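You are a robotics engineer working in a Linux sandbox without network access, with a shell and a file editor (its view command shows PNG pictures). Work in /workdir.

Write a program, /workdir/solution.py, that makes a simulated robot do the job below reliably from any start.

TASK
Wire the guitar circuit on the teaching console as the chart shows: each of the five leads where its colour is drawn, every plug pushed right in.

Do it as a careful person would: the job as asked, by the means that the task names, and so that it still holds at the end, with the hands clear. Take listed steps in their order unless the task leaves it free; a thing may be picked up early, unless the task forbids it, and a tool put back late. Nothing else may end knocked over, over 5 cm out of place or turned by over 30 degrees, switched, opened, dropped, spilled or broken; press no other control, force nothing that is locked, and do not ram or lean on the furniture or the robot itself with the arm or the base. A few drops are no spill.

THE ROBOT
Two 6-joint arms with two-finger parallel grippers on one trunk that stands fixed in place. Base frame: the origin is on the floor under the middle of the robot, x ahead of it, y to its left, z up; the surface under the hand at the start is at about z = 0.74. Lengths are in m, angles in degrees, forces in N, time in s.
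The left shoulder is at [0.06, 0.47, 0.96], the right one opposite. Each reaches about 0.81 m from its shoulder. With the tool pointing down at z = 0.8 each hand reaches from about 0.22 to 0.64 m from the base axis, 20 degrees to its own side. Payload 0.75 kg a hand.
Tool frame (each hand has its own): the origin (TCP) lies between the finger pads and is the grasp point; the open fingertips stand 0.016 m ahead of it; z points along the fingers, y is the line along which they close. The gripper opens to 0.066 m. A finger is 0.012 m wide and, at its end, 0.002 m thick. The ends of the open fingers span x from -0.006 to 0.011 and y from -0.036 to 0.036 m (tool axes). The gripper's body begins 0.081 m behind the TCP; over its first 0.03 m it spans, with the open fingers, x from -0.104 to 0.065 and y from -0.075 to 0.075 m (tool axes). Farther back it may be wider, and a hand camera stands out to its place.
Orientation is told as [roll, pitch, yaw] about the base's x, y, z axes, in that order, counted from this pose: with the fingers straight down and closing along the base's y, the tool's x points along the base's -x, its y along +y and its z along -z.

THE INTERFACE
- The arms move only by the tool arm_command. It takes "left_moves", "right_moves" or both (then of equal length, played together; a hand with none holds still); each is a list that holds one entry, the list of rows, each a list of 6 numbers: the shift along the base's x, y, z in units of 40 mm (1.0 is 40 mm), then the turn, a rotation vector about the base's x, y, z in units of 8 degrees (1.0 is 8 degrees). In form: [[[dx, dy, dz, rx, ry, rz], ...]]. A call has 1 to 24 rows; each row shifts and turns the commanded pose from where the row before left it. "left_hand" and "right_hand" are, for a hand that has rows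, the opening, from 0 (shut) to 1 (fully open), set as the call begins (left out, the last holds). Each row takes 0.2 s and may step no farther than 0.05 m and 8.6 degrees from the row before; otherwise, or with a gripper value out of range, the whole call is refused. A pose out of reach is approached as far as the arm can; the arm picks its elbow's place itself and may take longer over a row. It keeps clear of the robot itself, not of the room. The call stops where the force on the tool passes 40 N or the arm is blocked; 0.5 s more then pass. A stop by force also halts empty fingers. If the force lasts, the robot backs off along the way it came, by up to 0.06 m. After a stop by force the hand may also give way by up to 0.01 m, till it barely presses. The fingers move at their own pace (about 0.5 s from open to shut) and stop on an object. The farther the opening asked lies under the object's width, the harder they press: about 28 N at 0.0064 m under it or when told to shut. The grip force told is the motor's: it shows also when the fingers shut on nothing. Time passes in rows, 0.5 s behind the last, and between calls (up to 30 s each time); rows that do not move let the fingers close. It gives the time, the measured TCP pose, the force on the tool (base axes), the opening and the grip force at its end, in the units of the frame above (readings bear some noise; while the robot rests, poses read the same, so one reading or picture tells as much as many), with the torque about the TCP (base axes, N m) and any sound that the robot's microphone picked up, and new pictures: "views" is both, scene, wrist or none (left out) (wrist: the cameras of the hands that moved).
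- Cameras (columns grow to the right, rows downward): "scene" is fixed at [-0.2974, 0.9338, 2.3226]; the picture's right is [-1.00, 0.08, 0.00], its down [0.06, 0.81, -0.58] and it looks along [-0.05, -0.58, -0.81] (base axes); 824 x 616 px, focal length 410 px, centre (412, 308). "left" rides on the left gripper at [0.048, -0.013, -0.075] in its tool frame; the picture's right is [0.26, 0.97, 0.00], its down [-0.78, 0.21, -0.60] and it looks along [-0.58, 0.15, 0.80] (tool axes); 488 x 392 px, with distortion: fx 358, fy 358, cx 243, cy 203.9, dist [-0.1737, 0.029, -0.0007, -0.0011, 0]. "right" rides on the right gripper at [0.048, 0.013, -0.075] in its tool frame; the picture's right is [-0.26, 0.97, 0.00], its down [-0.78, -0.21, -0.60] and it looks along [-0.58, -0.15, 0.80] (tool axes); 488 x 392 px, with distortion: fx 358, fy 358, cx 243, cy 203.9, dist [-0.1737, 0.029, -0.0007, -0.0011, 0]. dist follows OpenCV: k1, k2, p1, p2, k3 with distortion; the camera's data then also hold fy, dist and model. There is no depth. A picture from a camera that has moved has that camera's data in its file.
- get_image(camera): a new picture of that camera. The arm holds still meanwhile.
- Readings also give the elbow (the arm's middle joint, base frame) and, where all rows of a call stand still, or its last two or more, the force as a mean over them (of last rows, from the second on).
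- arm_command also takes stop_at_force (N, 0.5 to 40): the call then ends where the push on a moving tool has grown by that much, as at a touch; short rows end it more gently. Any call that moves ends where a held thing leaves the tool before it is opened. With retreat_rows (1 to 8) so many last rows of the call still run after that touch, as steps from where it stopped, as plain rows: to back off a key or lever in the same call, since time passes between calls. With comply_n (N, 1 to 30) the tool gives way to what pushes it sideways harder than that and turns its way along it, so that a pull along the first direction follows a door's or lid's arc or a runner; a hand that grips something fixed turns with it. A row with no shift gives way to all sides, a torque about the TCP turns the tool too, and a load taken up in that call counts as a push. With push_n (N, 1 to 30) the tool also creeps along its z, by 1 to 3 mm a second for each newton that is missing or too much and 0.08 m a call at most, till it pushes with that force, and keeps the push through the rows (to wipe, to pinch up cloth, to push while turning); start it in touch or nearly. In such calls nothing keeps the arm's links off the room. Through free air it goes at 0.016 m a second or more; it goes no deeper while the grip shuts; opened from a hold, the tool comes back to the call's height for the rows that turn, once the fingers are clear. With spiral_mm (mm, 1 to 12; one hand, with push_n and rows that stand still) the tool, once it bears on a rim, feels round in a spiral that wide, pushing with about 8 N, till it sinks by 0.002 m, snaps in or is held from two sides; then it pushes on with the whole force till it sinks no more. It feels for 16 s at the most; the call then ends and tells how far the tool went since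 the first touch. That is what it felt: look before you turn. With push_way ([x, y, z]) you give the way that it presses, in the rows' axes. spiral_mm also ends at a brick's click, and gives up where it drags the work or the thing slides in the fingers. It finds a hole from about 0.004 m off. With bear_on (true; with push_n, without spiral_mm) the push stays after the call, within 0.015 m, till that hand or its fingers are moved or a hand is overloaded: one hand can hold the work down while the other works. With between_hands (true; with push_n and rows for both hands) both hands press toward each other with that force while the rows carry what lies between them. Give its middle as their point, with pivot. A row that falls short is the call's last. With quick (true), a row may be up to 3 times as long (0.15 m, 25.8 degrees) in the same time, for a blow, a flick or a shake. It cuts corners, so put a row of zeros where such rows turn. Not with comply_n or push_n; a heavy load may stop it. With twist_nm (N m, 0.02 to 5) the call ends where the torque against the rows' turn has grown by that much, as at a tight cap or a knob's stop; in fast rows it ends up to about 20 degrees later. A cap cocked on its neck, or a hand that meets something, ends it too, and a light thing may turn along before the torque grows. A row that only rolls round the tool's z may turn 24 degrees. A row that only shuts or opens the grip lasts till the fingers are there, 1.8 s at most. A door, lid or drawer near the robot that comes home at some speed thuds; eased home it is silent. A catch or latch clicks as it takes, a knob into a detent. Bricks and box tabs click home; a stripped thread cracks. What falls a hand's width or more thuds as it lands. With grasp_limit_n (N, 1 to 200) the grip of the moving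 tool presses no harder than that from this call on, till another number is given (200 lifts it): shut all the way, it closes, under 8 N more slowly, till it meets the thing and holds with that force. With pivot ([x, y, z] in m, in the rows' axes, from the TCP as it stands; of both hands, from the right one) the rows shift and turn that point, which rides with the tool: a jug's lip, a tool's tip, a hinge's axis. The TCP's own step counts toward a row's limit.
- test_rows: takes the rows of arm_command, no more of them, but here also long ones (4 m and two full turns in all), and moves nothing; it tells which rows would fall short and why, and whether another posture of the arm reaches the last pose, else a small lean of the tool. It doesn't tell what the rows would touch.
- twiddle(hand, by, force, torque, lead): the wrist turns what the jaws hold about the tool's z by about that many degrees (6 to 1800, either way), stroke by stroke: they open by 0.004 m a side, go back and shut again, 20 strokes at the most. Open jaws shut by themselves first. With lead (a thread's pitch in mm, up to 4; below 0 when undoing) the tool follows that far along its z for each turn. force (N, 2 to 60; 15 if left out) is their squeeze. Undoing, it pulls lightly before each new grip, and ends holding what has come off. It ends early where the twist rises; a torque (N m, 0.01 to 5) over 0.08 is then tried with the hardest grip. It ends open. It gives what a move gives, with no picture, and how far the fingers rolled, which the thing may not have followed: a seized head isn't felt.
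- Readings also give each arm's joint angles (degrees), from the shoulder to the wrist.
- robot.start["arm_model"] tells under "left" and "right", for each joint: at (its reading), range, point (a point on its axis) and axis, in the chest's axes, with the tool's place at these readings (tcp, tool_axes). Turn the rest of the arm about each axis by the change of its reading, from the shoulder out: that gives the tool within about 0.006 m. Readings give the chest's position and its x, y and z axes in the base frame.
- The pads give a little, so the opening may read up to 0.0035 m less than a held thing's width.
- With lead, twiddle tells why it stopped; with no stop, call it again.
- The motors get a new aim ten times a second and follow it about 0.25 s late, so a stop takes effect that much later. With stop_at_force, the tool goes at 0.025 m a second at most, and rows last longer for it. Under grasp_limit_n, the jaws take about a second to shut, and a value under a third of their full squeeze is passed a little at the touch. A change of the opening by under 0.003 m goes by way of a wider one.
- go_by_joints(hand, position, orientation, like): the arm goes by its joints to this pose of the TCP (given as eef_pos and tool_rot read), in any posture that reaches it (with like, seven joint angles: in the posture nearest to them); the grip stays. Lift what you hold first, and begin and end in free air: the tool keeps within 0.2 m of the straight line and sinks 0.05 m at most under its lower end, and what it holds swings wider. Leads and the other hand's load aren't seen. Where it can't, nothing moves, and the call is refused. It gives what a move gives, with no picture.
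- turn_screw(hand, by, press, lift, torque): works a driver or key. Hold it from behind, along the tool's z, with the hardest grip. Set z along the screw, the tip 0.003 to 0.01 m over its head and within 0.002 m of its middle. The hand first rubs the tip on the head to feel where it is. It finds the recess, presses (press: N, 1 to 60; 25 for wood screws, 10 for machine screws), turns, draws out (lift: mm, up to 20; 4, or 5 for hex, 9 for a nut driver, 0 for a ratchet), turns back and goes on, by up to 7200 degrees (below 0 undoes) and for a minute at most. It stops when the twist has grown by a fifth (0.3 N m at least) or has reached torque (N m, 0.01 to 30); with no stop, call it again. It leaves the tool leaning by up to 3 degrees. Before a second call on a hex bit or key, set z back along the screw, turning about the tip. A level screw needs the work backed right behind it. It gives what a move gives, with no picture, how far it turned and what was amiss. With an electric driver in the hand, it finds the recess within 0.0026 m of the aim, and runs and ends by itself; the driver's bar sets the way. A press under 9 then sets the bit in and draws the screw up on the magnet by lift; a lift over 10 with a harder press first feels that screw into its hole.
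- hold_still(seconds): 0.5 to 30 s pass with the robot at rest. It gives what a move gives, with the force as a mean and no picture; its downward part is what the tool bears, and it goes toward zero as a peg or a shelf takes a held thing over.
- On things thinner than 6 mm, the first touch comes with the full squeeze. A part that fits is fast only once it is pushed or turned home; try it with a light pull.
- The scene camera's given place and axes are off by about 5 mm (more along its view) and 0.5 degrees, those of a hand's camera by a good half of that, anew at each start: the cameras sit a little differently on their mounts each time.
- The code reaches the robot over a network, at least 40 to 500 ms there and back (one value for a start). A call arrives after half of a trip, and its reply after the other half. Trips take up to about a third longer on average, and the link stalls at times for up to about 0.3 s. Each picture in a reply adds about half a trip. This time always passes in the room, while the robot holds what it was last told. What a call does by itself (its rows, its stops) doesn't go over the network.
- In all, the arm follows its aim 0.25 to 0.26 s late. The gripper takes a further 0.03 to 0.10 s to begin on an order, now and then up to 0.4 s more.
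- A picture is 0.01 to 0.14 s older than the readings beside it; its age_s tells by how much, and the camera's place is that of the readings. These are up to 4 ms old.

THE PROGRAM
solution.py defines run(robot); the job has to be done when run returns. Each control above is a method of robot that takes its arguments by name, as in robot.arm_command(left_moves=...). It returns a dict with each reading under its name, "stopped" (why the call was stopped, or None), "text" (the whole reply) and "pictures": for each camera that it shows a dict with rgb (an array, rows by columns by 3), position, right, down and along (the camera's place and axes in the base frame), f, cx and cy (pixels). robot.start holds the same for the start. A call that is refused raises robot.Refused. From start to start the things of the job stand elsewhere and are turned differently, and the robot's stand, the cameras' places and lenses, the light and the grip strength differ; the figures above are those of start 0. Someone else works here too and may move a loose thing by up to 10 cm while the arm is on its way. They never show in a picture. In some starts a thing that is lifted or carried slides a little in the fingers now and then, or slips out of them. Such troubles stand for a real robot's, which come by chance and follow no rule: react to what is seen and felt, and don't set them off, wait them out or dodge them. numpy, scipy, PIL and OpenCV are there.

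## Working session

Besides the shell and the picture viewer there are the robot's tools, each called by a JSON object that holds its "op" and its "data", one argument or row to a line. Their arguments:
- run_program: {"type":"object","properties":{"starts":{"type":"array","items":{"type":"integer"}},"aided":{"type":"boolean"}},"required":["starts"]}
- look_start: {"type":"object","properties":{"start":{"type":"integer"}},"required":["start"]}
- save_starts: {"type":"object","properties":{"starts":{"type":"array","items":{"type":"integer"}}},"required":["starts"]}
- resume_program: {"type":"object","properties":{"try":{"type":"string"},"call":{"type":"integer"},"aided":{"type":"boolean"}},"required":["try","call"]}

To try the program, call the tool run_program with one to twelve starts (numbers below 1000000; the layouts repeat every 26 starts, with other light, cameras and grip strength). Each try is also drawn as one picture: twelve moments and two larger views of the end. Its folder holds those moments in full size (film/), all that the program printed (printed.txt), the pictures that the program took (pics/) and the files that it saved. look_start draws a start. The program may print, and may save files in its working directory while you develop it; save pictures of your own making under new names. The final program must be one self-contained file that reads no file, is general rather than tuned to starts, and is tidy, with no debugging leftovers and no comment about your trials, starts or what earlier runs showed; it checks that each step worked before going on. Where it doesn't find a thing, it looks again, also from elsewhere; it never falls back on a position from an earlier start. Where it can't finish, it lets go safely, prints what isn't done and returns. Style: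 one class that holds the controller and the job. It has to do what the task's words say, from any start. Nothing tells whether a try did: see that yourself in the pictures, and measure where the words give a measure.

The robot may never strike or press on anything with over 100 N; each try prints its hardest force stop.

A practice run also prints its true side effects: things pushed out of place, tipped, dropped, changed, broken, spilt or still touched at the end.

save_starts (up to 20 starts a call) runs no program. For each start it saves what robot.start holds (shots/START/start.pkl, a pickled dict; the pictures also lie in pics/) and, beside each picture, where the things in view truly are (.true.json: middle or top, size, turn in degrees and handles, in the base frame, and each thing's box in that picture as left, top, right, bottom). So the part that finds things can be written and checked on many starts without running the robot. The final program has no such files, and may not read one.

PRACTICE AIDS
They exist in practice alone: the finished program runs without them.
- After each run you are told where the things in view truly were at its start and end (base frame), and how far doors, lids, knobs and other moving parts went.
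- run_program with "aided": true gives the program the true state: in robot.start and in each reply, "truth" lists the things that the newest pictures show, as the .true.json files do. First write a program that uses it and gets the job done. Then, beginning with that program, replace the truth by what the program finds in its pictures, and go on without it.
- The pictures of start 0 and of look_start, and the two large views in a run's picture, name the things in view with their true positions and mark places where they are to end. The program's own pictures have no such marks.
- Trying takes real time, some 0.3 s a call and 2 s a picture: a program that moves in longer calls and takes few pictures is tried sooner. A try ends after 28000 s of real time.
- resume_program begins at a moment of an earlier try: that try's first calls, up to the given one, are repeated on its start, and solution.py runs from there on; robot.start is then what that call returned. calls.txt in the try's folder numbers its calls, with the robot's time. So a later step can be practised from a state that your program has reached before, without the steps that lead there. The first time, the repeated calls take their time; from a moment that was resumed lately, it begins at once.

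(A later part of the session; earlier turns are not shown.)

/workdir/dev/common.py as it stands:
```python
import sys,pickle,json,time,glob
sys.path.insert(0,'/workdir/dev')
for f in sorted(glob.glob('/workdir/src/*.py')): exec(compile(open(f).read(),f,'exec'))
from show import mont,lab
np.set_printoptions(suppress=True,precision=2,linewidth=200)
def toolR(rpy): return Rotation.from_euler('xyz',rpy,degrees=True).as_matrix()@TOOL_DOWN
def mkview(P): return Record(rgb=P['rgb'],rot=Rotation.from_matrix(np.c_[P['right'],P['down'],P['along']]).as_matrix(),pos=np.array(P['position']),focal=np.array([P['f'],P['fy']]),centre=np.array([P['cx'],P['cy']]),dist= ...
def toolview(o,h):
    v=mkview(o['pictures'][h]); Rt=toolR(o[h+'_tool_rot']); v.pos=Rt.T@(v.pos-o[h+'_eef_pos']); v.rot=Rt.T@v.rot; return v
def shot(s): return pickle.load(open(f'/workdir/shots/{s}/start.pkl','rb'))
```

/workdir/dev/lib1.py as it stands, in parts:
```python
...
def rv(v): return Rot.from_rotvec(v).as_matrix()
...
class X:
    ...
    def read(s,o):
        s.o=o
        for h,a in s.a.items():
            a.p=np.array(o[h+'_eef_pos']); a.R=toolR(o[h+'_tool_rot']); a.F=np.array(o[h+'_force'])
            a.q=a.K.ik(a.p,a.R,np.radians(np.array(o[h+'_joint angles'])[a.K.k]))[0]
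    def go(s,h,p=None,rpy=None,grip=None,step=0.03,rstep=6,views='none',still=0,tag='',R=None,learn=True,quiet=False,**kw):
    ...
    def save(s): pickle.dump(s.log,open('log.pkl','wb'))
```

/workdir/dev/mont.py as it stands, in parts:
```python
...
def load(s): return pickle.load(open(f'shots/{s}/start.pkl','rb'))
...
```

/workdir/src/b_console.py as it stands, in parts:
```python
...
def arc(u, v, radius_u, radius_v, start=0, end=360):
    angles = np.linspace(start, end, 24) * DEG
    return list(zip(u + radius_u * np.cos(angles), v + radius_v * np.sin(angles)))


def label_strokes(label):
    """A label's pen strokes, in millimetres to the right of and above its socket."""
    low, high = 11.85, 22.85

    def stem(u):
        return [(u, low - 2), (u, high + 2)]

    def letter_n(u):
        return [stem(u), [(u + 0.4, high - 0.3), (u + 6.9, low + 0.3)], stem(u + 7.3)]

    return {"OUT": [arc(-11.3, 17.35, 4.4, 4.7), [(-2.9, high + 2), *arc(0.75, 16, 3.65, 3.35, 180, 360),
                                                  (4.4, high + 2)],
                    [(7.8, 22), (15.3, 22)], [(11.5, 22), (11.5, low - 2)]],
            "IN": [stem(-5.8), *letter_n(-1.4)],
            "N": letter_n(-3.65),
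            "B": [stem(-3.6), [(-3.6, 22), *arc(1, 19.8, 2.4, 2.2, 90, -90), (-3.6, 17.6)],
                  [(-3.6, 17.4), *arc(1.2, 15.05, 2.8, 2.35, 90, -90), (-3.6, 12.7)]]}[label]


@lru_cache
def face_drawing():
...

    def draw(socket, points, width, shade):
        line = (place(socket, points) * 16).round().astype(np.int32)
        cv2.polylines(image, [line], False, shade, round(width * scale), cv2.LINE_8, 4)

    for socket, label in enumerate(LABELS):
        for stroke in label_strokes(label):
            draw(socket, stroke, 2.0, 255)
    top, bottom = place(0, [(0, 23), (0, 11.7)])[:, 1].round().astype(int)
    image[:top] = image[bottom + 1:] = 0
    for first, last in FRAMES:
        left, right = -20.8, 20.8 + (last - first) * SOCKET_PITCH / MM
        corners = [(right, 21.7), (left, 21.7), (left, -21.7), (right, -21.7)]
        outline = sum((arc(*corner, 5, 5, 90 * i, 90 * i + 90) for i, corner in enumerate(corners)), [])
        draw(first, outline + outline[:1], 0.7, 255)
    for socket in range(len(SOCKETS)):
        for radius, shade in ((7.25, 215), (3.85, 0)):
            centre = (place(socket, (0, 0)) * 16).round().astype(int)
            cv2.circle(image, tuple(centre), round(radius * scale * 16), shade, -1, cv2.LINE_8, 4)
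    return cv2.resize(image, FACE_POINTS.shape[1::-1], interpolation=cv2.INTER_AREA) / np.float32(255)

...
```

```bash
cd /workdir; cat dev/show.py dev/kin.py; cat solution.py | tail -30; cat dev/v3.py; cat dev/c3.py | head -80; ls runs/005_start0; cat runs/005_start0/printed.txt
```

```text
import pickle,cv2,numpy as np,sys
def mont(ims,n=4,out='dev/v.png',sc=1):
    ims=[cv2.resize(i,None,fx=sc,fy=sc,interpolation=cv2.INTER_CUBIC if sc>1 else cv2.INTER_AREA) for i in ims]
    H=max(i.shape[0] for i in ims);W=max(i.shape[1] for i in ims)
    ims=[np.pad(i if i.ndim==3 else np.dstack([i]*3),((0,H-i.shape[0]),(0,W-i.shape[1]),(0,0))) for i in ims]
    n=min(n,len(ims))
    while len(ims)%n: ims.append(np.zeros_like(ims[0]))
    cv2.imwrite(out,np.vstack([np.hstack(ims[i:i+n]) for i in range(0,len(ims),n)])[...,::-1])
def lab(im,t,rot=True):
    im=(cv2.rotate(im,cv2.ROTATE_180) if rot else im).copy(); cv2.putText(im,t,(4,16),0,0.55,(255,255,0),2); return im
if __name__=='__main__':
    L=pickle.load(open(sys.argv[1]+'/log.pkl','rb'))
    idx=eval(sys.argv[2]) if len(sys.argv)>2 else range(len(L))
    ims=[]
    for i in idx:
        for c,p in (L[i]['o'].get('pictures') or {}).items():
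            if c!='scene': ims.append(lab(p['rgb'],f"{i} {c} {L[i]['tag']}"))
    mont(ims,int(sys.argv[3]) if len(sys.argv)>3 else 4,sc=float(sys.argv[4]) if len(sys.argv)>4 else 1)
import numpy as np
from scipy.spatial.transform import Rotation as Rot
class Kin:
    def __init__(s,m,chest):
        k=[0,1,3,4,5,6]; s.k=k
        s.q0=np.radians(np.array(m['at'])[k]); s.pt=np.array(m['point'])[k]+chest; s.ax=np.array(m['axis'])[k]
        s.ax/=np.linalg.norm(s.ax,axis=1)[:,None]
        s.lim=np.radians(np.array(m['range'])[k]); s.p0=np.array(m['tcp'])+chest
        s.R0=Rot.from_matrix(np.array(m['tool_axes']).T).as_matrix()
    def fk(s,q):
        R=np.eye(3); t=np.zeros(3); A=[];P=[]
        for a,p,d in zip(s.ax,s.pt,q-s.q0):
            A.append(R@a);P.append(R@p+t)
            r=Rot.from_rotvec(a*d).as_matrix(); t=t+R@(p-r@p); R=R@r
        p=R@s.p0+t; A=np.array(A);P=np.array(P)
        return p,R@s.R0,np.vstack([np.cross(A,p-P).T,A.T])
    def ik(s,p,R,q):
        q=q.copy()
        for _ in range(40):
            pp,RR,J=s.fk(q); e=np.r_[p-pp,Rot.from_matrix(R@RR.T).as_rotvec()]
            if np.abs(e).max()<1e-6: break
            d=np.linalg.solve(J.T@J+1e-6*np.eye(6),J.T@e); d*=min(1,0.3/np.abs(d).max())
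            q=np.clip(q+d,s.lim[:,0],s.lim[:,1])
        return q,np.abs(e).max()<1e-4
from scipy.spatial.transform import Rotation as Rot
class Kin:
    def __init__(s,m,chest):
        k=[0,1,3,4,5,6]; s.k=k
        s.q0=np.radians(np.array(m['at'])[k]); s.pt=np.array(m['point'])[k]+chest; s.ax=np.array(m['axis'])[k]
        s.ax/=np.linalg.norm(s.ax,axis=1)[:,None]
        s.lim=np.radians(np.array(m['range'])[k]); s.p0=np.array(m['tcp'])+chest
        s.R0=Rot.from_matrix(np.array(m['tool_axes']).T).as_matrix()
    def fk(s,q):
        R=np.eye(3); t=np.zeros(3); A=[];P=[]
        for a,p,d in zip(s.ax,s.pt,q-s.q0):
            A.append(R@a);P.append(R@p+t)
            r=Rot.from_rotvec(a*d).as_matrix(); t=t+R@(p-r@p); R=R@r
        p=R@s.p0+t; A=np.array(A);P=np.array(P)
        return p,R@s.R0,np.vstack([np.cross(A,p-P).T,A.T])
    def ik(s,p,R,q):
        q=q.copy()
        for _ in range(40):
            pp,RR,J=s.fk(q); e=np.r_[p-pp,Rot.from_matrix(R@RR.T).as_rotvec()]
            if np.abs(e).max()<1e-6: break
            d=np.linalg.solve(J.T@J+1e-6*np.eye(6),J.T@e); d*=min(1,0.3/np.abs(d).max())
            q=np.clip(q+d,s.lim[:,0],s.lim[:,1])
        return q,np.abs(e).max()<1e-4
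def run(robot):
    x=X(robot)
    try:
        for h,sg in(('left',1),('right',-1)):
            x.go(h,[0.36,sg*0.35,1.12],[0,-65,sg*10],quiet=True)
            for g in(1,.75,.5,.35,.19,0): x.go(h,grip=g,still=4,views='wrist',tag=str(g),quiet=True)
    finally: x.save()
from common import *
import inspect
src=open('../src/b_console.py').read(); a=src.index('def face_equations'); b=src.index('def align_face')
exec(src[a:b].replace('def face_equations','def feq').replace('return rows.T * weights @ rows, rows.T * weights @ errors[used]','return rows,weights,errors[used],points,slopes'))
C,c,ids=pickle.load(open('ba.pkl','rb')); L=pickle.load(open('../runs/007_start11/log.pkl','rb'))
Rc=turn([0,0,c[2]]); o=np.array([c[0],c[1],0.74]); H=0;g=0; tw=[]
names=[f'u{k}' for k in range(10)]+['lab v','lab sv','OUT su','top','bot','fr l','fr r','face x']
for (R,t),i in zip(C,ids):
    if i in(7,18): continue
    h=L[i]['h']; tv=toolview(L[i]['o'],h); tv.pos=fit_mount(tv,.066)[0]; m=finger_mask(tv,.066); v=mkview(L[i]['o']['pictures'][h]); v.rot=Rc.T@R; v.pos=Rc.T@(t-o); tot=np.zeros(6)
    for _ in range(2):
        f=align_face(v,m,v.pos,np.diag([2*DEG]*3+[.006]*3)**2); v=moved(v,f.twist,v.pos); tot+=f.twist
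    tw.append(np.r_[i,np.degrees(tot[:3]),tot[3:]*1e3])
    rows,w,e,P,S=feq(v,face_picture(v,m),v.pos,1)
    k=np.abs(P[:,1:2]-SOCKETS[:,1]).argmin(1); u=-(P[:,1]-SOCKETS[k,1])*1e3; z=(P[:,2]-SOCKET_Z)*1e3; su,sv=S[:,1],-S[:,2]
    lb=(z>9.5)&(z<24.8)&(abs(u)<20); ring=np.hypot(u,z)<9.5; out=np.array([l=='OUT' for l in LABELS])[k]
    X=np.c_[np.stack([su*lb*(k==j) for j in range(10)],1),sv*lb,sv*lb*(z-17.35)/5.5,su*lb*out*u/15,sv*(z>24.8),sv*(z<-23),su*(u<-22),su*(u>22),-S[:,0]*~ring]*1e-3
    A=np.c_[rows,X]; N=A.T*w@A; r=A.T*w@e; N[:6,:6]+=np.diag([1/(3*DEG)**2]*3+[1e4]*3); iv=np.linalg.inv(N[:6,:6])
    H=H+N[6:,6:]-N[6:,:6]@iv@N[:6,6:]; g=g+r[6:]-N[6:,:6]@iv@r[:6]
for nn in(len(names),len(names)-1):
    Hh=H[:nn,:nn]+np.eye(nn); print(' '.join(f'{n}={x:.2f}({s:.2f})' for n,x,s in zip(names,np.linalg.solve(Hh,g[:nn]),np.sqrt(np.diag(np.linalg.inv(Hh))))))
print(np.array(tw).T)
import sys; sys.path.insert(0,'dev')
from cam import *; from show import *; from lib1 import toolR,rv,lg
from scipy.optimize import least_squares
from scipy import ndimage as ndi
import json
np.set_printoptions(suppress=True,precision=2,linewidth=200)
L=pickle.load(open('runs/007_start11/log.pkl','rb')); RG=pickle.load(open('dev/rg.pkl','rb'))
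V=[(i,l['h'],l['o']['pictures'][l['h']],l['o']) for i,l in enumerate(L) if l['o'].get('pictures')]
T={}
for i,h,P,o in V:
    for t in o['truth']:
        if 'plug' in t['name']: T[(t['name'][:-5],round(t['centre'][1],2))]=t
PL=[(k[0],np.array(t['centre']),np.radians(t['yaw']+90)) for k,t in T.items()]; print(len(PL))
def verts(s):
    b0,b1,rc,ch,r0,r1,rp,tc,hw=s
    a=np.radians(np.arange(0,360,15)); circ=np.c_[np.cos(a),np.sin(a)]
    a2=np.concatenate([np.radians(np.linspace(0,90,5)+90*k) for k in range(4)]); cc=np.c_[np.cos(a2),np.sin(a2)]; sg=np.repeat([[1,1],[-1,1],[-1,-1],[1,-1]],5,0)
    sq=lambda i:sg*(hw-rc)+cc*(rc-i)
    ring=lambda x,yz:np.c_[np.full(len(yz),x),yz]
    return [np.vstack([ring(b1,circ*rp),ring(34-tc,circ*rp),ring(34,circ*(rp-tc))])/1e3,np.vstack([ring(b0,sq(ch)),ring(b0+ch,sq(0)),ring(b1-ch,sq(0)),ring(b1,sq(ch))])/1e3,np.vstack([ring(b0,circ*r0),ring(-34,circ*r1)])/1e3]
S0=np.array([-24,2,2.5,0.5,4.7,3.1,3.1,2.5,6.25])
def cons(c,k): 
    k=np.asarray(k); return np.stack([c[0]-np.sin(c[2])*(4.5-k)*c[3],c[1]+np.cos(c[2])*(4.5-k)*c[3],0.74+c[4]+0*k],-1)
first={1:0,2:0,3:1,4:2,5:1,6:0,8:0,9:1,11:0,13:8,14:7,15:6,16:4,17:3,18:5,19:5,20:6,21:8,22:7,23:4,24:2,26:0,10:0,25:3,7:None}
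RO=[]
for n,(i,h,P,o) in enumerate(V):
    r=sorted([r for r in RG[i] if r[2]>0.835],key=lambda r:-r[1][1])
    for e in r: RO.append((n,first[i]+round((r[0][1][1]-e[1][1])/0.061),e[0]))
def cams(x): 
    return [(rv(x[6*n:6*n+3])@pose(v[2])[0],np.array(v[3][v[1]+'_eef_pos'])+x[6*n+3:6*n+6]+rv(x[6*n:6*n+3])@(pose(v[2])[1]-v[3][v[1]+'_eef_pos'])) for n,v in enumerate(V)]
N=len(V)*6
def plugs(x): return [(rv([0,0,p[2]+x[N+14+3*k+2]]),np.r_[p[1][:2]+x[N+14+3*k:N+14+3*k+2],0.7463]) for k,p in enumerate(PL)]
BO=[]
for n,(i,h,P,o) in enumerate(V):
    hsv=cv2.cvtColor(P['rgb'],cv2.COLOR_RGB2HSV).astype(int); H,Sa,Va=hsv.transpose(2,0,1); R,t=pose(P)
    M=dict(red=((H<6)|(H>172))&(Sa>140),yellow=(abs(H-23)<7)&(Sa>165),blue=(abs(H-112)<10)&(Sa>120)&(Va>70),green=(abs(H-58)<15)&(Sa>110))
    for k,(c,p,yw) in enumerate(PL):
        if c=='white': continue
        X=p+rv([0,0,yw])@[-.011,0,0]; u=project(P,R,t,X); d=np.linalg.norm(X-t); w=int(358*.007/d)|1
        m=cv2.morphologyEx((M[c]&(Va>50)).astype('u1'),cv2.MORPH_OPEN,np.ones((w,w),'u1')); nn,lb,st,ce=cv2.connectedComponentsWithStats(m)
        for j in range(1,nn):
            x,y,ww,hh,ar=st[j]
            if np.linalg.norm(ce[j]-u)<358*.028/d and x>2 and y>2 and x+ww<486 and y+hh<390 and ar>0.5*(358/d)**2*.013*.027: BO.append((n,k,ce[j]))
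print(len(RO),len(BO)); EO=[]
def res(x):
    C=cams(x); Pp=plugs(x); r=[x[:N]/np.tile([.1,.1,.1,.01,.01,.01],len(V)),x[N+14:]/np.tile([.0003,.0003,.005],len(PL))*3,(x[N+5:N+14]-S0)/np.array([5,5,2,1,2,2,1,1,.3])]
    r+=[(project(V[n][2],*C[n],cons(x[N:N+5],k))-u)*3 for n,k,u in RO]
    if not EO: r+=[(project(V[n][2],*C[n],Pp[k][1]+Pp[k][0]@[-.011,0,0])-u)*.5 for n,k,u in BO]
    W=np.vstack(verts(x[N+5:N+14]))
    for n,k,ia,ib,al,u,nr in EO:
        X=(W[ia]*(1-al[:,None])+W[ib]*al[:,None])@Pp[k][0].T+Pp[k][1]; r.append(((project(V[n][2],*C[n],X)-u)*nr).sum(1)*.5)
    return np.concatenate(r)
def gn(x,it):
    for _ in range(it):
        r=res(x); J=np.stack([(res(x+np.eye(len(x))[j]*1e-6)-r)/1e-6 for j in range(len(x))],1); w=1/np.sqrt(1+(r/1.0)**2/2); w[:N+3*len(PL)+9]=1
        x=x-np.linalg.lstsq(J*w[:,None],r*w,rcond=None)[0]
    return x
x=np.r_[np.zeros(N),0.55,-0.05,0,0.058,0.028,S0,np.zeros(3*len(PL))]; x=gn(x,6); print(x[N:N+5]*1000,np.median(abs(res(x))))
for rng_ in(5,3,2,2):
    C=cams(x);Pp=plugs(x);Ws=verts(x[N+5:N+14]); EO.clear(); ims=[]
    for n,(i,h,P,o) in enumerate(V):
        im=cv2.GaussianBlur(P['rgb'].astype('f4'),(0,0),.6); dr=cv2.resize(P['rgb'],None,fx=2,fy=2)
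        for k in range(len(PL)):
            U=[project(P,*C[n],W@Pp[k][0].T+Pp[k][1]) for W in Ws]; A=np.vstack(U)
            if A.min()<5 or A[:,0].max()>482 or A[:,1].max()>386 or (PL[k][0]!='white' and not any(b[:2]==(n,k) for b in BO)): continue
            if np.median(warp(im,U[1][None]).max(-1))<70: continue
            Hs=[cv2.convexHull(u.astype('f4'),returnPoints=False)[:,0] for u in U]; off=np.cumsum([0]+[len(u) for u in U]); E=[]
            for pi in range(3):
                u=U[pi];hh=Hs[pi]; cen=u.mean(0); Lc=np.r_[0,np.cumsum(np.linalg.norm(u[np.roll(hh,-1)]-u[hh],axis=1))]
                for s in np.arange(0,Lc[-1],3):
                    e=np.searchsorted(Lc,s,'right')-1; a,b=hh[e],hh[(e+1)%len(hh)]; al=(s-Lc[e])/(Lc[e+1]-Lc[e]); p=u[a]*(1-al)+u[b]*al; d=u[b]-u[a]; nr=np.array([d[1],-d[0]])/np.linalg.norm(d)
                    if pi<2 and cv2.pointPolygonTest(U[pi+1][Hs[pi+1]].astype('f4'),tuple(p),True)>-2: continue
                    ss=np.arange(-rng_-1,rng_+1.01,.25); pr=warp(im,(p+ss[:,None]*nr)[None])[0]; g=np.linalg.norm(pr[4:]-pr[:-4],axis=1); j=g.argmax()
                    if g[j]>8 and 0<j<len(g)-1: q=p+ss[j+2]*nr; E.append((a+off[pi],b+off[pi],al,q,nr))
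                cv2.polylines(dr,[((u[hh]*2+.5)*16).astype(int)],True,(0,255,255),1,cv2.LINE_AA,4)
            if E: EO.append((n,k,*[np.array(z) for z in zip(*E)]))
        ims.append(lab(dr,str(i)))
    x=gn(x,2); print(x[N:N+5]*1000,x[N+5:N+14],np.median(abs(res(x))))
for n,v in enumerate(V): print(v[0],v[1],np.degrees(x[6*n:6*n+3]),x[6*n+3:6*n+6]*1000,sum(e[0]==n for e in EO))
pickle.dump((cams(x),x[N:N+5],[v[0] for v in V]),open('dev/ba.pkl','wb'))
calls.txt
film
film.png
log.pkl
pics
printed.txt
solution.py
0 l left t 1.9 cmd [0.36 0.25 0.95] err [-1.4 -1.7  1.1] rerr [-0.1  0.7 -0.2] F [3.8, -3.9, 0.9] w 0.0659 0.1 None
1 over right t 4.3 cmd [ 0.4   -0.062  0.86 ] err [-2.   0.7 10.6] rerr [0.8 0.1 0.8] F [0.5, 3.5, 2.8] w 0.0362 0.1 None
2 over right t 5.7 cmd [ 0.425 -0.062  0.8  ] err [-7.1 -6.4  3.9] rerr [0.  0.6 0.7] F [-5.6, -6.2, 1.3] w 0.0362 0.1 None
3 over right t 6.7 cmd [ 0.43  -0.062  0.775] err [-5.1 -7.4  5.2] rerr [0.1 0.5 0.7] F [-5.3, -6.7, 1.4] w 0.0362 0.1 None
4 touch right t 8.8 cmd [ 0.43  -0.062  0.74 ] err [-3.9 -6.9 20.3] rerr [-0.1  0.2  0.5] F [-0.4, -3.5, 2.5] w 0.0359 0.0 stopped in row 7 (right hand): the force on the tool changed by as much as was asked; the commanded pose now lies on the row's line, as far along as the tool got
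   RESET ["stopped in row 7 (right hand): the force on the tool changed by as much as was asked; the commanded pose now lies on the row's line, as far along as the tool got"]
    ["stopped in row 7 (right hand): the force on the tool changed by as much as was asked; the commanded pose now lies on the row's line, as far along as the tool got"]
5 still right t 10.0 cmd [ 0.4261 -0.0689  0.7603] err [-0.3  0.   0.1] rerr [ 0.1  0.1 -0.1] F [-2.8, -3.0, 0.0] w 0.0362 0.1 None
6 shut right t 11.8 cmd [ 0.4261 -0.0689  0.7603] err [-1.6  1.3  0.5] rerr [-0.1 -0.   0.1] F [-2.7, -3.5, -0.2] w 0.012 28.5 None
     [0.439, -0.008, 0.746] -86.0 90
     [0.442, -0.073, 0.747] -87.0 90
7 lift right t 13.0 cmd [ 0.435 -0.062  0.8  ] err [ -6.6  -4.9 -20.3] rerr [-1.5  1.2 -0.1] F [-1.4, -0.3, -5.0] w 0.012 27.9 None
     [0.439, -0.008, 0.746] -86.0 90
     [0.445, -0.072, 0.766] -87.0 89
8 near right t 14.2 cmd [ 0.47  -0.062  0.78 ] err [-1.5  3.   2.8] rerr [ 0.5 -0.1  0. ] F [-6.7, -8.0, 1.9] w 0.012 27.8 None
     [0.439, -0.008, 0.746] -87.0 90
     [0.486, -0.064, 0.769] -87.0 90
9 near right t 15.2 cmd [ 0.49  -0.062  0.78 ] err [-2.   3.7  2.4] rerr [ 0.5 -0.1  0. ] F [-7.0, -8.2, 1.2] w 0.012 28.1 None
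     [0.439, -0.008, 0.746] -88.0 90
     [0.505, -0.063, 0.768] -87.0 90
10 other left t 18.5 cmd [0.45 0.1  0.86] err [-3.3  2.9 -1.2] rerr [0.5 0.9 0.1] F [-7.3, 6.2, -1.5] w 0.0659 0.1 None
     [0.439, -0.008, 0.746] -88.0 90
     [0.506, -0.063, 0.769] -87.0 90
11 other left t 19.9 cmd [0.48 0.06 0.82] err [-6.7  2.3 -3.3] rerr [ 0.6  1.1 -0.7] F [-8.2, 5.3, 1.7] w 0.0659 0.0 None
     [0.439, -0.008, 0.746] -88.0 90
     [0.506, -0.063, 0.769] -87.0 90
12 other left t 21.1 cmd [0.5  0.1  0.81] err [-1.1 -3.3  1.8] rerr [-0.1  0.1 -0.6] F [0.8, -3.1, 2.2] w 0.0656 0.0 None
     [0.439, -0.008, 0.746] -88.0 90
     [0.506, -0.063, 0.769] -87.0 90
```

View /workdir/start0/pics/000_left.png

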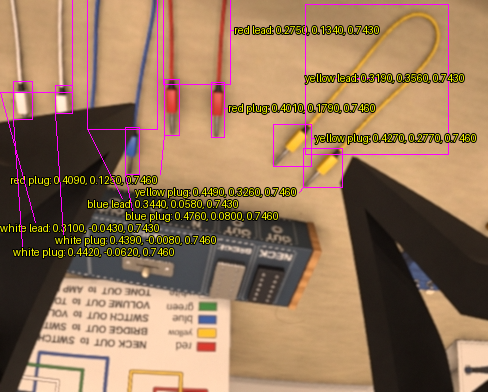

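```bash
cd /workdir; python3 dev/show.py runs/005_start0 "[3,6,7,8,9,12]" 3 1.2; cat runs/005_start0/solution.py | tail -30; cat shots/0/pics/*left*.true.json | head -60
```

```text
        o=s.r.arm_command(**a); s.cp[h]=p.copy(); s.cR[h]=R; s.rec(o,tag,h)
        if o['stopped'] or 'out of reach' in o['text']:
            print('   RESET',[l for l in o['text'].split('\n') if 'reach' in l or 'stop' in l]); s.cp[h]=np.array(o[h+'_eef_pos']); s.cR[h]=toolR(o[h+'_tool_rot'])
        extra=[l for l in o['text'].split('\n') if not l.startswith(('time','left_','right_','chest','left joints','right joints'))]
        if extra: print('   ',extra)
        return o
    def img(s,c,tag=''):
        o=s.r.get_image(camera=c); s.rec(o,tag); return o
    def save(s): pickle.dump(s.log,open('log.pkl','wb'))
def run(robot):
    x=X(robot)
    def tr(n):
        for t in x.o.get('truth',[]):
            if t['name']==n: print('    ',t['centre'],t['yaw'],t['tilt'])
    try:
        x.go('left',[0.36,0.25,0.95],[0,-10,0],views='wrist',tag='l')
        h='right'
        x.go(h,[0.40,-0.062,0.86],[0,-25,4],views='wrist',tag='over',grip=0.55,still=1)
        x.go(h,[0.425,-0.062,0.80],views='wrist',tag='over',still=1)
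        x.go(h,[0.43,-0.062,0.775],views='wrist',tag='over',still=1)
        x.go(h,[0.43,-0.062,0.74],views='wrist',tag='touch',step=0.004,stop_at_force=5)
        x.go(h,tag='still',still=2)
        x.go(h,grip=0,still=4,views='wrist',tag='shut'); tr('white plug')
        x.go(h,[0.435,-0.062,0.80],views='wrist',tag='lift',still=1); tr('white plug')
        x.go(h,[0.47,-0.062,0.78],views='wrist',tag='near',still=1); tr('white plug')
        x.go(h,[0.49,-0.062,0.78],views='wrist',tag='near',still=1); tr('white plug')
        x.go('left',[0.45,0.10,0.86],[0,-15,-70],grip=1,views='wrist',tag='other',still=1); tr('white plug')
        x.go('left',[0.48,0.06,0.82],[0,-25,-80],grip=1,views='wrist',tag='other',still=1); tr('white plug')
        x.go('left',[0.50,0.10,0.81],[0,-30,-90],grip=1,views='wrist',tag='other',still=1); tr('white plug')
    finally: x.save()
{"time_s": 0.0, "things": [{"name": "red lead", "centre": [0.275, 0.134, 0.743], "corners": [[0.195, 0.144, 0.742], [0.201, 0.103, 0.742], [0.377, 0.121, 0.746], [0.37, 0.174, 0.746]], "top_z": 0.746, "box": [163, -22, 230, 84]}, {"name": "red plug", "centre": [0.401, 0.179, 0.746], "size": [0.013, 0.013, 0.068], "yaw": -82.0, "tilt": 90, "foot_top_z": [0.74, 0.753], "box": [211, 82, 224, 137]}, {"name": "red plug", "centre": [0.409, 0.125, 0.746], "size": [0.013, 0.013, 0.068], "yaw": -82.0, "tilt": 90, "foot_top_z": [0.74, 0.753], "box": [164, 79, 179, 135]}, {"name": "yellow lead", "centre": [0.319, 0.356, 0.743], "corners": [[0.24, 0.37, 0.742], [0.398, 0.29, 0.746], [0.42, 0.339, 0.746], [0.257, 0.408, 0.742]], "top_z": 0.746, "box": [305, 4, 448, 154]}, {"name": "yellow plug", "centre": [0.449, 0.326, 0.746], "size": [0.013, 0.013, 0.068], "yaw": -115.0, "tilt": 90, "foot_top_z": [0.74, 0.753], "box": [303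, 148, 342, 187]}, {"name": "yellow plug", "centre": [0.427, 0.277, 0.746], "size": [0.013, 0.013, 0.068], "yaw": -115.0, "tilt": 90, "foot_top_z": [0.74, 0.753], "box": [273, 124, 311, 166]}, {"name": "blue lead", "centre": [0.344, 0.058, 0.743], "corners": [[0.265, 0.041, 0.742], [0.442, 0.027, 0.746], [0.444, 0.081, 0.746], [0.267, 0.082, 0.742]], "top_z": 0.746, "box": [87, -20, 157, 129]}, {"name": "blue plug", "centre": [0.476, 0.08, 0.746], "size": [0.013, 0.013, 0.068], "yaw": -92.0, "tilt": 90, "foot_top_z": [0.74, 0.753], "box": [125, 127, 139, 174]}, {"name": "blue plug", "centre": [0.474, 0.026, 0.746], "size": [0.013, 0.013, 0.068], "yaw": -92.0, "tilt": 90, "foot_top_z": [0.74, 0.753]}, {"name": "green lead", "centre": [0.31, -0.146, 0.743], "corners": [[0.229, -0.14, 0.742], [0.394, -0.205, 0.746], [0.412, -0.154, 0.746], [0.238, -0.103, 0.742]], "top_z": 0.746}, {"name": "green plug", "centre": [0.442, -0.164, 0.746], "size": [0.013, 0.013, 0.068], "yaw": -109.0, "tilt": 90, "foot_top_z": [0.74, 0.753]}, {"name": "green plug", "centre": [0.424, -0.215, 0.746], "size": [0.013, 0.013, 0.068], "yaw": -109.0, "tilt": 90, "foot_top_z": [0.74, 0.753]}, {"name": "white lead", "centre": [0.31, -0.043, 0.743], "corners": [[0.231, -0.027, 0.742], [0.233, -0.068, 0.742], [0.41, -0.064, 0.746], [0.407, -0.01, 0.746]], "top_z": 0.746, "box": [-1, -13, 72, 92]}, {"name": "white plug", "centre": [0.439, -0.008, 0.746], "size": [0.013, 0.013, 0.068], "yaw": -86.0, "tilt": 90, "foot_top_z": [0.74, 0.753], "box": [55, 85, 72, 113]}, {"name": "white plug", "centre": [0.442, -0.062, 0.746], "size": [0.013, 0.013, 0.068], "yaw": -86.0, "tilt": 90, "foot_top_z": [0.74, 0.753], "box": [13, 81, 32, 119]}]}
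```

View /workdir/dev/v.png

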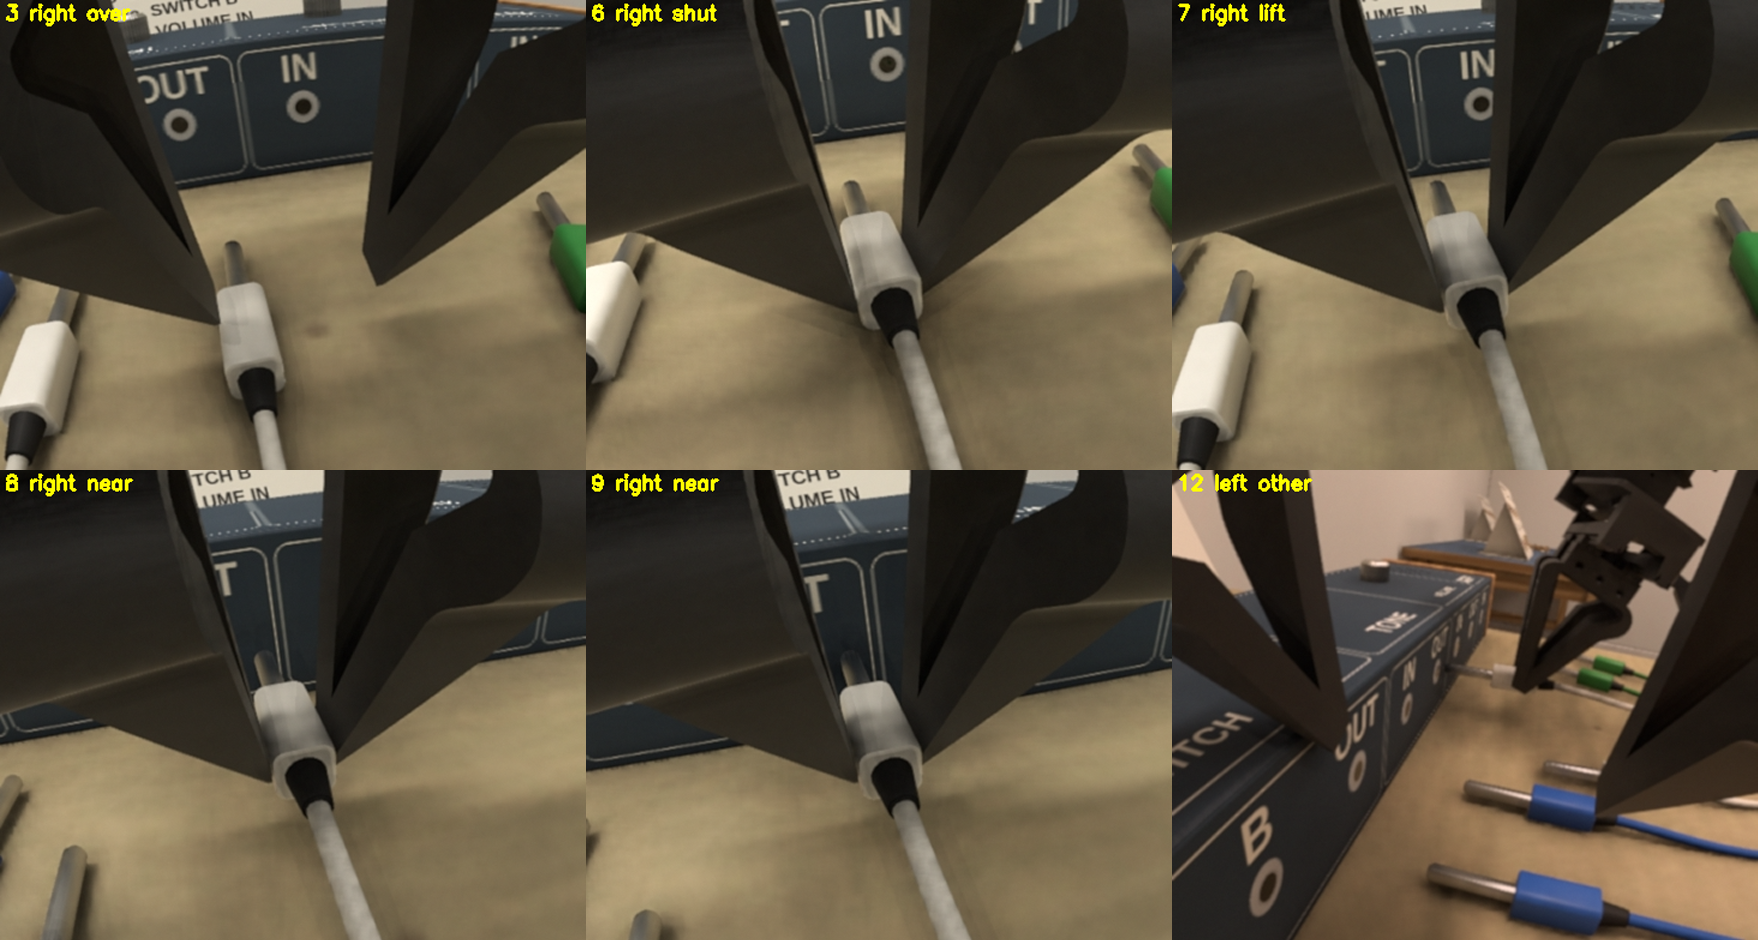

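```bash
cd /workdir; python3 - <<'E'
import re
p='src/b_console.py'; s=open(p).read()
old=s[s.index('def label_strokes'):s.index('@lru_cache')]
new='''def label_strokes(label):
    """A label's pen strokes, in millimetres to the right of and above its socket."""
    low, high = 12.0, 23.0

    def stem(u):
        return [(u, low - 2), (u, high + 2)]

    def letter_n(u):
        return [stem(u), [(u + 0.4, high - 0.3), (u + 6.9, low + 0.3)], stem(u + 7.3)]

    letter_u = [(-2.75, high + 2), *arc(0.9, 16.15, 3.65, 3.35, 180, 360), (4.55, high + 2)]
    return {"OUT": [arc(-11.15, 17.5, 4.4, 4.7), letter_u,
                    [(7.95, 22.15), (15.45, 22.15)], [(11.65, 22.15), (11.65, low - 2)]],
            "IN": [stem(-6.05), *letter_n(-1.65)],
            "N": letter_n(-4.1),
            "B": [stem(-3.9), [(-3.9, 22.15), *arc(0.7, 19.95, 2.4, 2.2, 90, -90), (-3.9, 17.75)],
                  [(-3.9, 17.55), *arc(0.9, 15.2, 2.8, 2.35, 90, -90), (-3.9, 12.85)]]}[label]


'''
s=s.replace(old,new).replace('[(0, 23), (0, 11.7)]','[(0, 23.15), (0, 11.85)]').replace('left, right = -20.8, 20.8 +','left, right = -20.7, 20.9 +').replace('[(right, 21.7), (left, 21.7), (left, -21.7), (right, -21.7)]','[(right, 21.6), (left, 21.6), (left, -21.8), (right, -21.8)]')
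open(p,'w').write(s)
E
cd dev; python3 v3.py
```

```text
u0=-0.04(0.09) u1=-0.03(0.08) u2=-0.05(0.10) u3=-0.12(0.12) u4=0.02(0.08) u5=-0.05(0.10) u6=0.03(0.08) u7=-0.07(0.09) u8=0.10(0.09) u9=-0.06(0.11) lab v=0.02(0.05) lab sv=0.10(0.04) OUT su=-0.04(0.04) top=-0.02(0.06) bot=-0.11(0.09) fr l=0.02(0.04) fr r=0.03(0.05) face x=0.06(0.05)
u0=-0.04(0.09) u1=-0.03(0.08) u2=-0.05(0.10) u3=-0.12(0.12) u4=0.02(0.08) u5=-0.05(0.10) u6=0.04(0.08) u7=-0.07(0.09) u8=0.10(0.09) u9=-0.06(0.11) lab v=0.05(0.05) lab sv=0.10(0.04) OUT su=-0.04(0.04) top=-0.00(0.05) bot=-0.05(0.07) fr l=0.03(0.04) fr r=0.03(0.05)
[[ 1.    2.    3.    4.    5.    6.    8.    9.   10.   11.   13.   14.   15.   16.   17.   19.   20.   21.   22.   23.   24.   25.   26.  ]
 [ 0.31  0.14 -0.17 -0.06 -0.33  0.02 -0.3  -0.38 -0.32 -0.05  0.3  -0.09  0.74  0.26  0.16 -0.04  0.2   0.17  0.04 -0.35  0.3   0.01  0.04]
 [-0.19  0.84  1.4   1.21  0.27  0.07  0.09  1.    0.41 -0.34  0.97  1.16  2.97  0.21  1.23  0.77  0.62  0.68  0.37  0.68  0.66  1.15 -0.11]
 [-0.16  0.2  -0.6   0.01 -0.05 -0.07 -0.15 -0.33 -0.13 -0.05  0.24 -0.21  2.3   0.34  0.25 -0.05  0.23  0.11 -0.25 -0.31  0.14 -0.05  0.04]
 [-0.8   2.07  1.53  1.14  0.78  0.13  0.6   3.57  0.81 -1.    2.67  1.    1.82  1.92  1.18  1.63  1.66  2.    0.88  2.37  2.04  2.48 -0.3 ]
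 [ 0.34 -0.68  2.38  0.13  0.95 -0.03  1.84  2.79  1.14  0.36 -1.02  0.8  -8.68 -1.37 -1.03  0.22 -0.91 -0.34  0.61  2.72 -1.61  0.16 -0.34]
 [ 0.21  2.75  4.74  4.41  0.64  0.35  0.15  4.02  0.86 -1.46  2.92  4.23 10.79  0.37  4.58  1.73  1.11  1.07  1.89  3.07  3.11  2.93 -0.43]]
```

```bash
cd /workdir; python3 - <<'E'
import pickle
pickle.dump(pickle.load(open('shots/0/start.pkl','rb'))['arm_model'],open('dev/am.pkl','wb'))
E
cat > dev/e1.py <<'E'
def plug(x,name='white plug',near=None):
    ts=[t for t in x.o.get('truth',[]) if t['name']==name]
    if not ts: return None
    return min(ts,key=lambda t:np.linalg.norm(np.array(t['centre'])-x.a['right'].p))
def tr(x):
    t=plug(x); print('     T',t and (t['centre'],t['yaw'],t['tilt'],t['foot_top_z'])); return t
def run(robot):
    x=X(robot); h='right'; a=x.a[h]
    try:
        x.go('left',[0.36,0.25,0.95],[0,-10,0],quiet=True)
        x.go(h,[0.40,-0.066,0.86],[0,-25,4],grip=0.55,still=1,quiet=True)
        x.go(h,[0.426,-0.066,0.785],[0,-25,4],still=1,quiet=True)
        x.go(h,[0.427,-0.066,0.768],[0,-25,4],still=1,quiet=True)
        x.go(h,[0.427,-0.066,0.761],[0,-25,4],still=1)
        x.go(h,grip=0,still=4,views='wrist',tag='shut'); tr(x)
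        x.go('left',[0.47,0.10,0.83],[0,-30,-85],grip=1,tag='other',still=1,quiet=True)
        x.go(h,[0.44,-0.05,0.79],[0,-25,0],views='wrist',tag='lift',still=1); t=tr(x)
        for X_ in(0.475,0.49,0.498,0.503):
            R=rv([0,0,np.radians(-90-t['yaw'])])@a.R
            x.go(h,a.p+np.array([X_,-0.0425,0.773])-t['centre'],R=R,views='wrist',tag='near',still=1); t=tr(x)
        o=robot.get_image(camera='left'); x.log.append(dict(tag='side',h='left',o=dict(o)))
    finally: x.save()
E
cat dev/lib1.py dev/kin.py dev/e1.py > solution.py
```

```text
(no output)
```

{"op": "run_program", "data": {
  "starts": [0],
  "aided": true
}}

```text
start 0: the program ran to its end; ended at 19 s after 13 calls; force stops 0; side effects: wc white lead b is still touched; picture: runs/009_start0/film.png
truly, at the start (base frame, m): red lead middle [0.275, 0.134, 0.743]; red plug middle [0.401, 0.179, 0.746], turned -82.0 degrees; red plug middle [0.409, 0.125, 0.746], turned -82.0 degrees; yellow lead middle [0.319, 0.356, 0.743]; yellow plug middle [0.449, 0.326, 0.746], turned -115.0 degrees; yellow plug middle [0.427, 0.277, 0.746], turned -115.0 degrees; blue lead middle [0.344, 0.058, 0.743]; blue plug middle [0.476, 0.08, 0.746], turned -92.0 degrees; blue plug middle [0.474, 0.026, 0.746], turned -92.0 degrees; green lead middle [0.31, -0.146, 0.743]; green plug middle [0.442, -0.164, 0.746], turned -109.0 degrees; green plug middle [0.424, -0.215, 0.746], turned -109.0 degrees; white lead middle [0.31, -0.043, 0.743]; white plug middle [0.439, -0.008, 0.746], turned -86.0 degrees; white plug middle [0.442, -0.062, 0.746], turned -86.0 degrees
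truly, at the end (base frame, m): red lead middle [0.275, 0.134, 0.743]; yellow lead middle [0.319, 0.356, 0.743]; yellow plug middle [0.449, 0.326, 0.746], turned -115.0 degrees; yellow plug middle [0.427, 0.277, 0.746], turned -115.0 degrees; blue lead middle [0.344, 0.058, 0.743]; blue plug middle [0.476, 0.08, 0.746], turned -92.0 degrees; blue plug middle [0.474, 0.026, 0.746], turned -92.0 degrees; green lead middle [0.31, -0.146, 0.743]; green plug middle [0.442, -0.164, 0.746], turned -109.0 degrees; green plug middle [0.424, -0.215, 0.746], turned -109.0 degrees; white lead middle [0.349, -0.051, 0.75]; white plug middle [0.44, -0.007, 0.746], turned -92.0 degrees; white plug middle [0.502, -0.041, 0.772], turned -90.0 degrees; wiring chart middle [0.82, 0.063, 0.873], turned -79.0 degrees
4  r p [ 0.4274 -0.0659  0.7604] err [ 0.4  0.1 -0.6] r [ 0.3 -0.1  0. ] F [-5.9 -8.6  4.4] w 0.0357 
5 shut r p [ 0.4273 -0.0648  0.7603] err [-0.1  1.1 -0.1] r [0.2 0.  0.1] F [-2.1 -3.8  1.8] w 0.012 
     T ([0.443, -0.07, 0.747], -85.0, 89, [0.739, 0.754])
7 lift r p [ 0.4377 -0.0517  0.7863] err [-2.3 -1.7 -3.7] r [-0.2  0.1  0.2] F [-5.6 -8.4  1.4] w 0.012 
     T ([0.453, -0.058, 0.772], -89.0, 89, [0.765, 0.78])
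8 near r p [ 0.4593 -0.038   0.7844] err [-0.4 -1.8 -2.9] r [0.1 0.2 0. ] F [-5.8 -9.6  0.6] w 0.012 
     T ([0.474, -0.044, 0.77], -90.0, 88, [0.763, 0.778])
9 near r p [ 0.4744 -0.0367  0.7861] err [-0.9 -0.2 -1.3] r [0. 0. 0.] F [-6.9 -9.4  0.9] w 0.012 
     T ([0.489, -0.042, 0.772], -90.0, 88, [0.764, 0.78])
10 near r p [ 0.4828 -0.0365  0.7861] err [-0.6  0.7 -1. ] r [0. 0. 0.] F [ -8.2 -10.6   0.9] w 0.012 
     T ([0.497, -0.042, 0.772], -90.0, 88, [0.764, 0.779])
11 near r p [ 0.4876 -0.0351  0.7861] err [-1.2  1.9 -1. ] r [0. 0. 0.] F [ -7.7 -10.1   0.7] w 0.0119 
     T ([0.502, -0.041, 0.772], -90.0, 88, [0.764, 0.779])
```

```bash
cd /workdir; python3 dev/show.py runs/009_start0 "[9,11,12]" 3 1.3; cat runs/009_start0/calls.txt | cut -c1-150
```

```text
1 1.9 s arm_command
2 4.2 s arm_command
3 5.6 s arm_command
4 6.8 s arm_command
5 7.8 s arm_command
6 9.6 s arm_command
7 13.5 s arm_command
8 14.7 s arm_command
9 15.7 s arm_command
10 16.8 s arm_command
11 17.8 s arm_command
12 18.8 s arm_command
13 18.9 s get_image
```

View /workdir/dev/v.png

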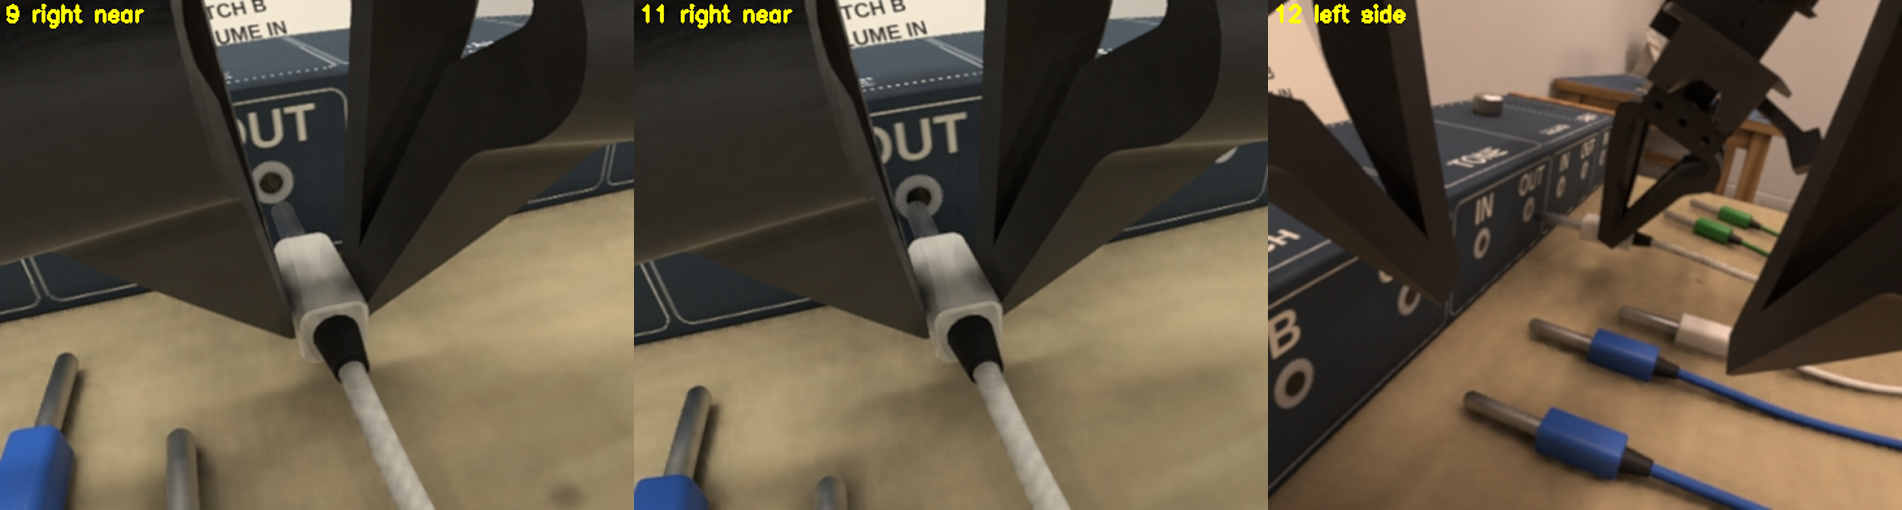

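```bash
cd /workdir; python3 - <<'E'
s=open('dev/e1.py').read()
s=s.replace("        o=robot.get_image","""        p0=a.p+np.array([0.503,-0.0425,0.773])-t['centre']; R=a.R.copy()
        x.go(h,p0,R=R,views='wrist',tag='near',still=1); t=tr(x)
        for i in range(14):
            o=robot.arm_command(right_moves=[[[0.05,0,0,0,0,0]]*2],views='wrist'); x.read(o); x.log.append(dict(tag='push',h=h,o=dict(o)))
            print(i,a.p,a.F,o['right_moment'],o['right_width'],[l for l in o['text'].split('\\n') if not l.startswith(('time','left_','right_','chest','left joints','right joints'))]); tr(x)
        o=robot.get_image""")
open('dev/e2.py','w').write(s)
E
cat dev/lib1.py dev/kin.py dev/e2.py > solution.py
```

```text
(no output)
```

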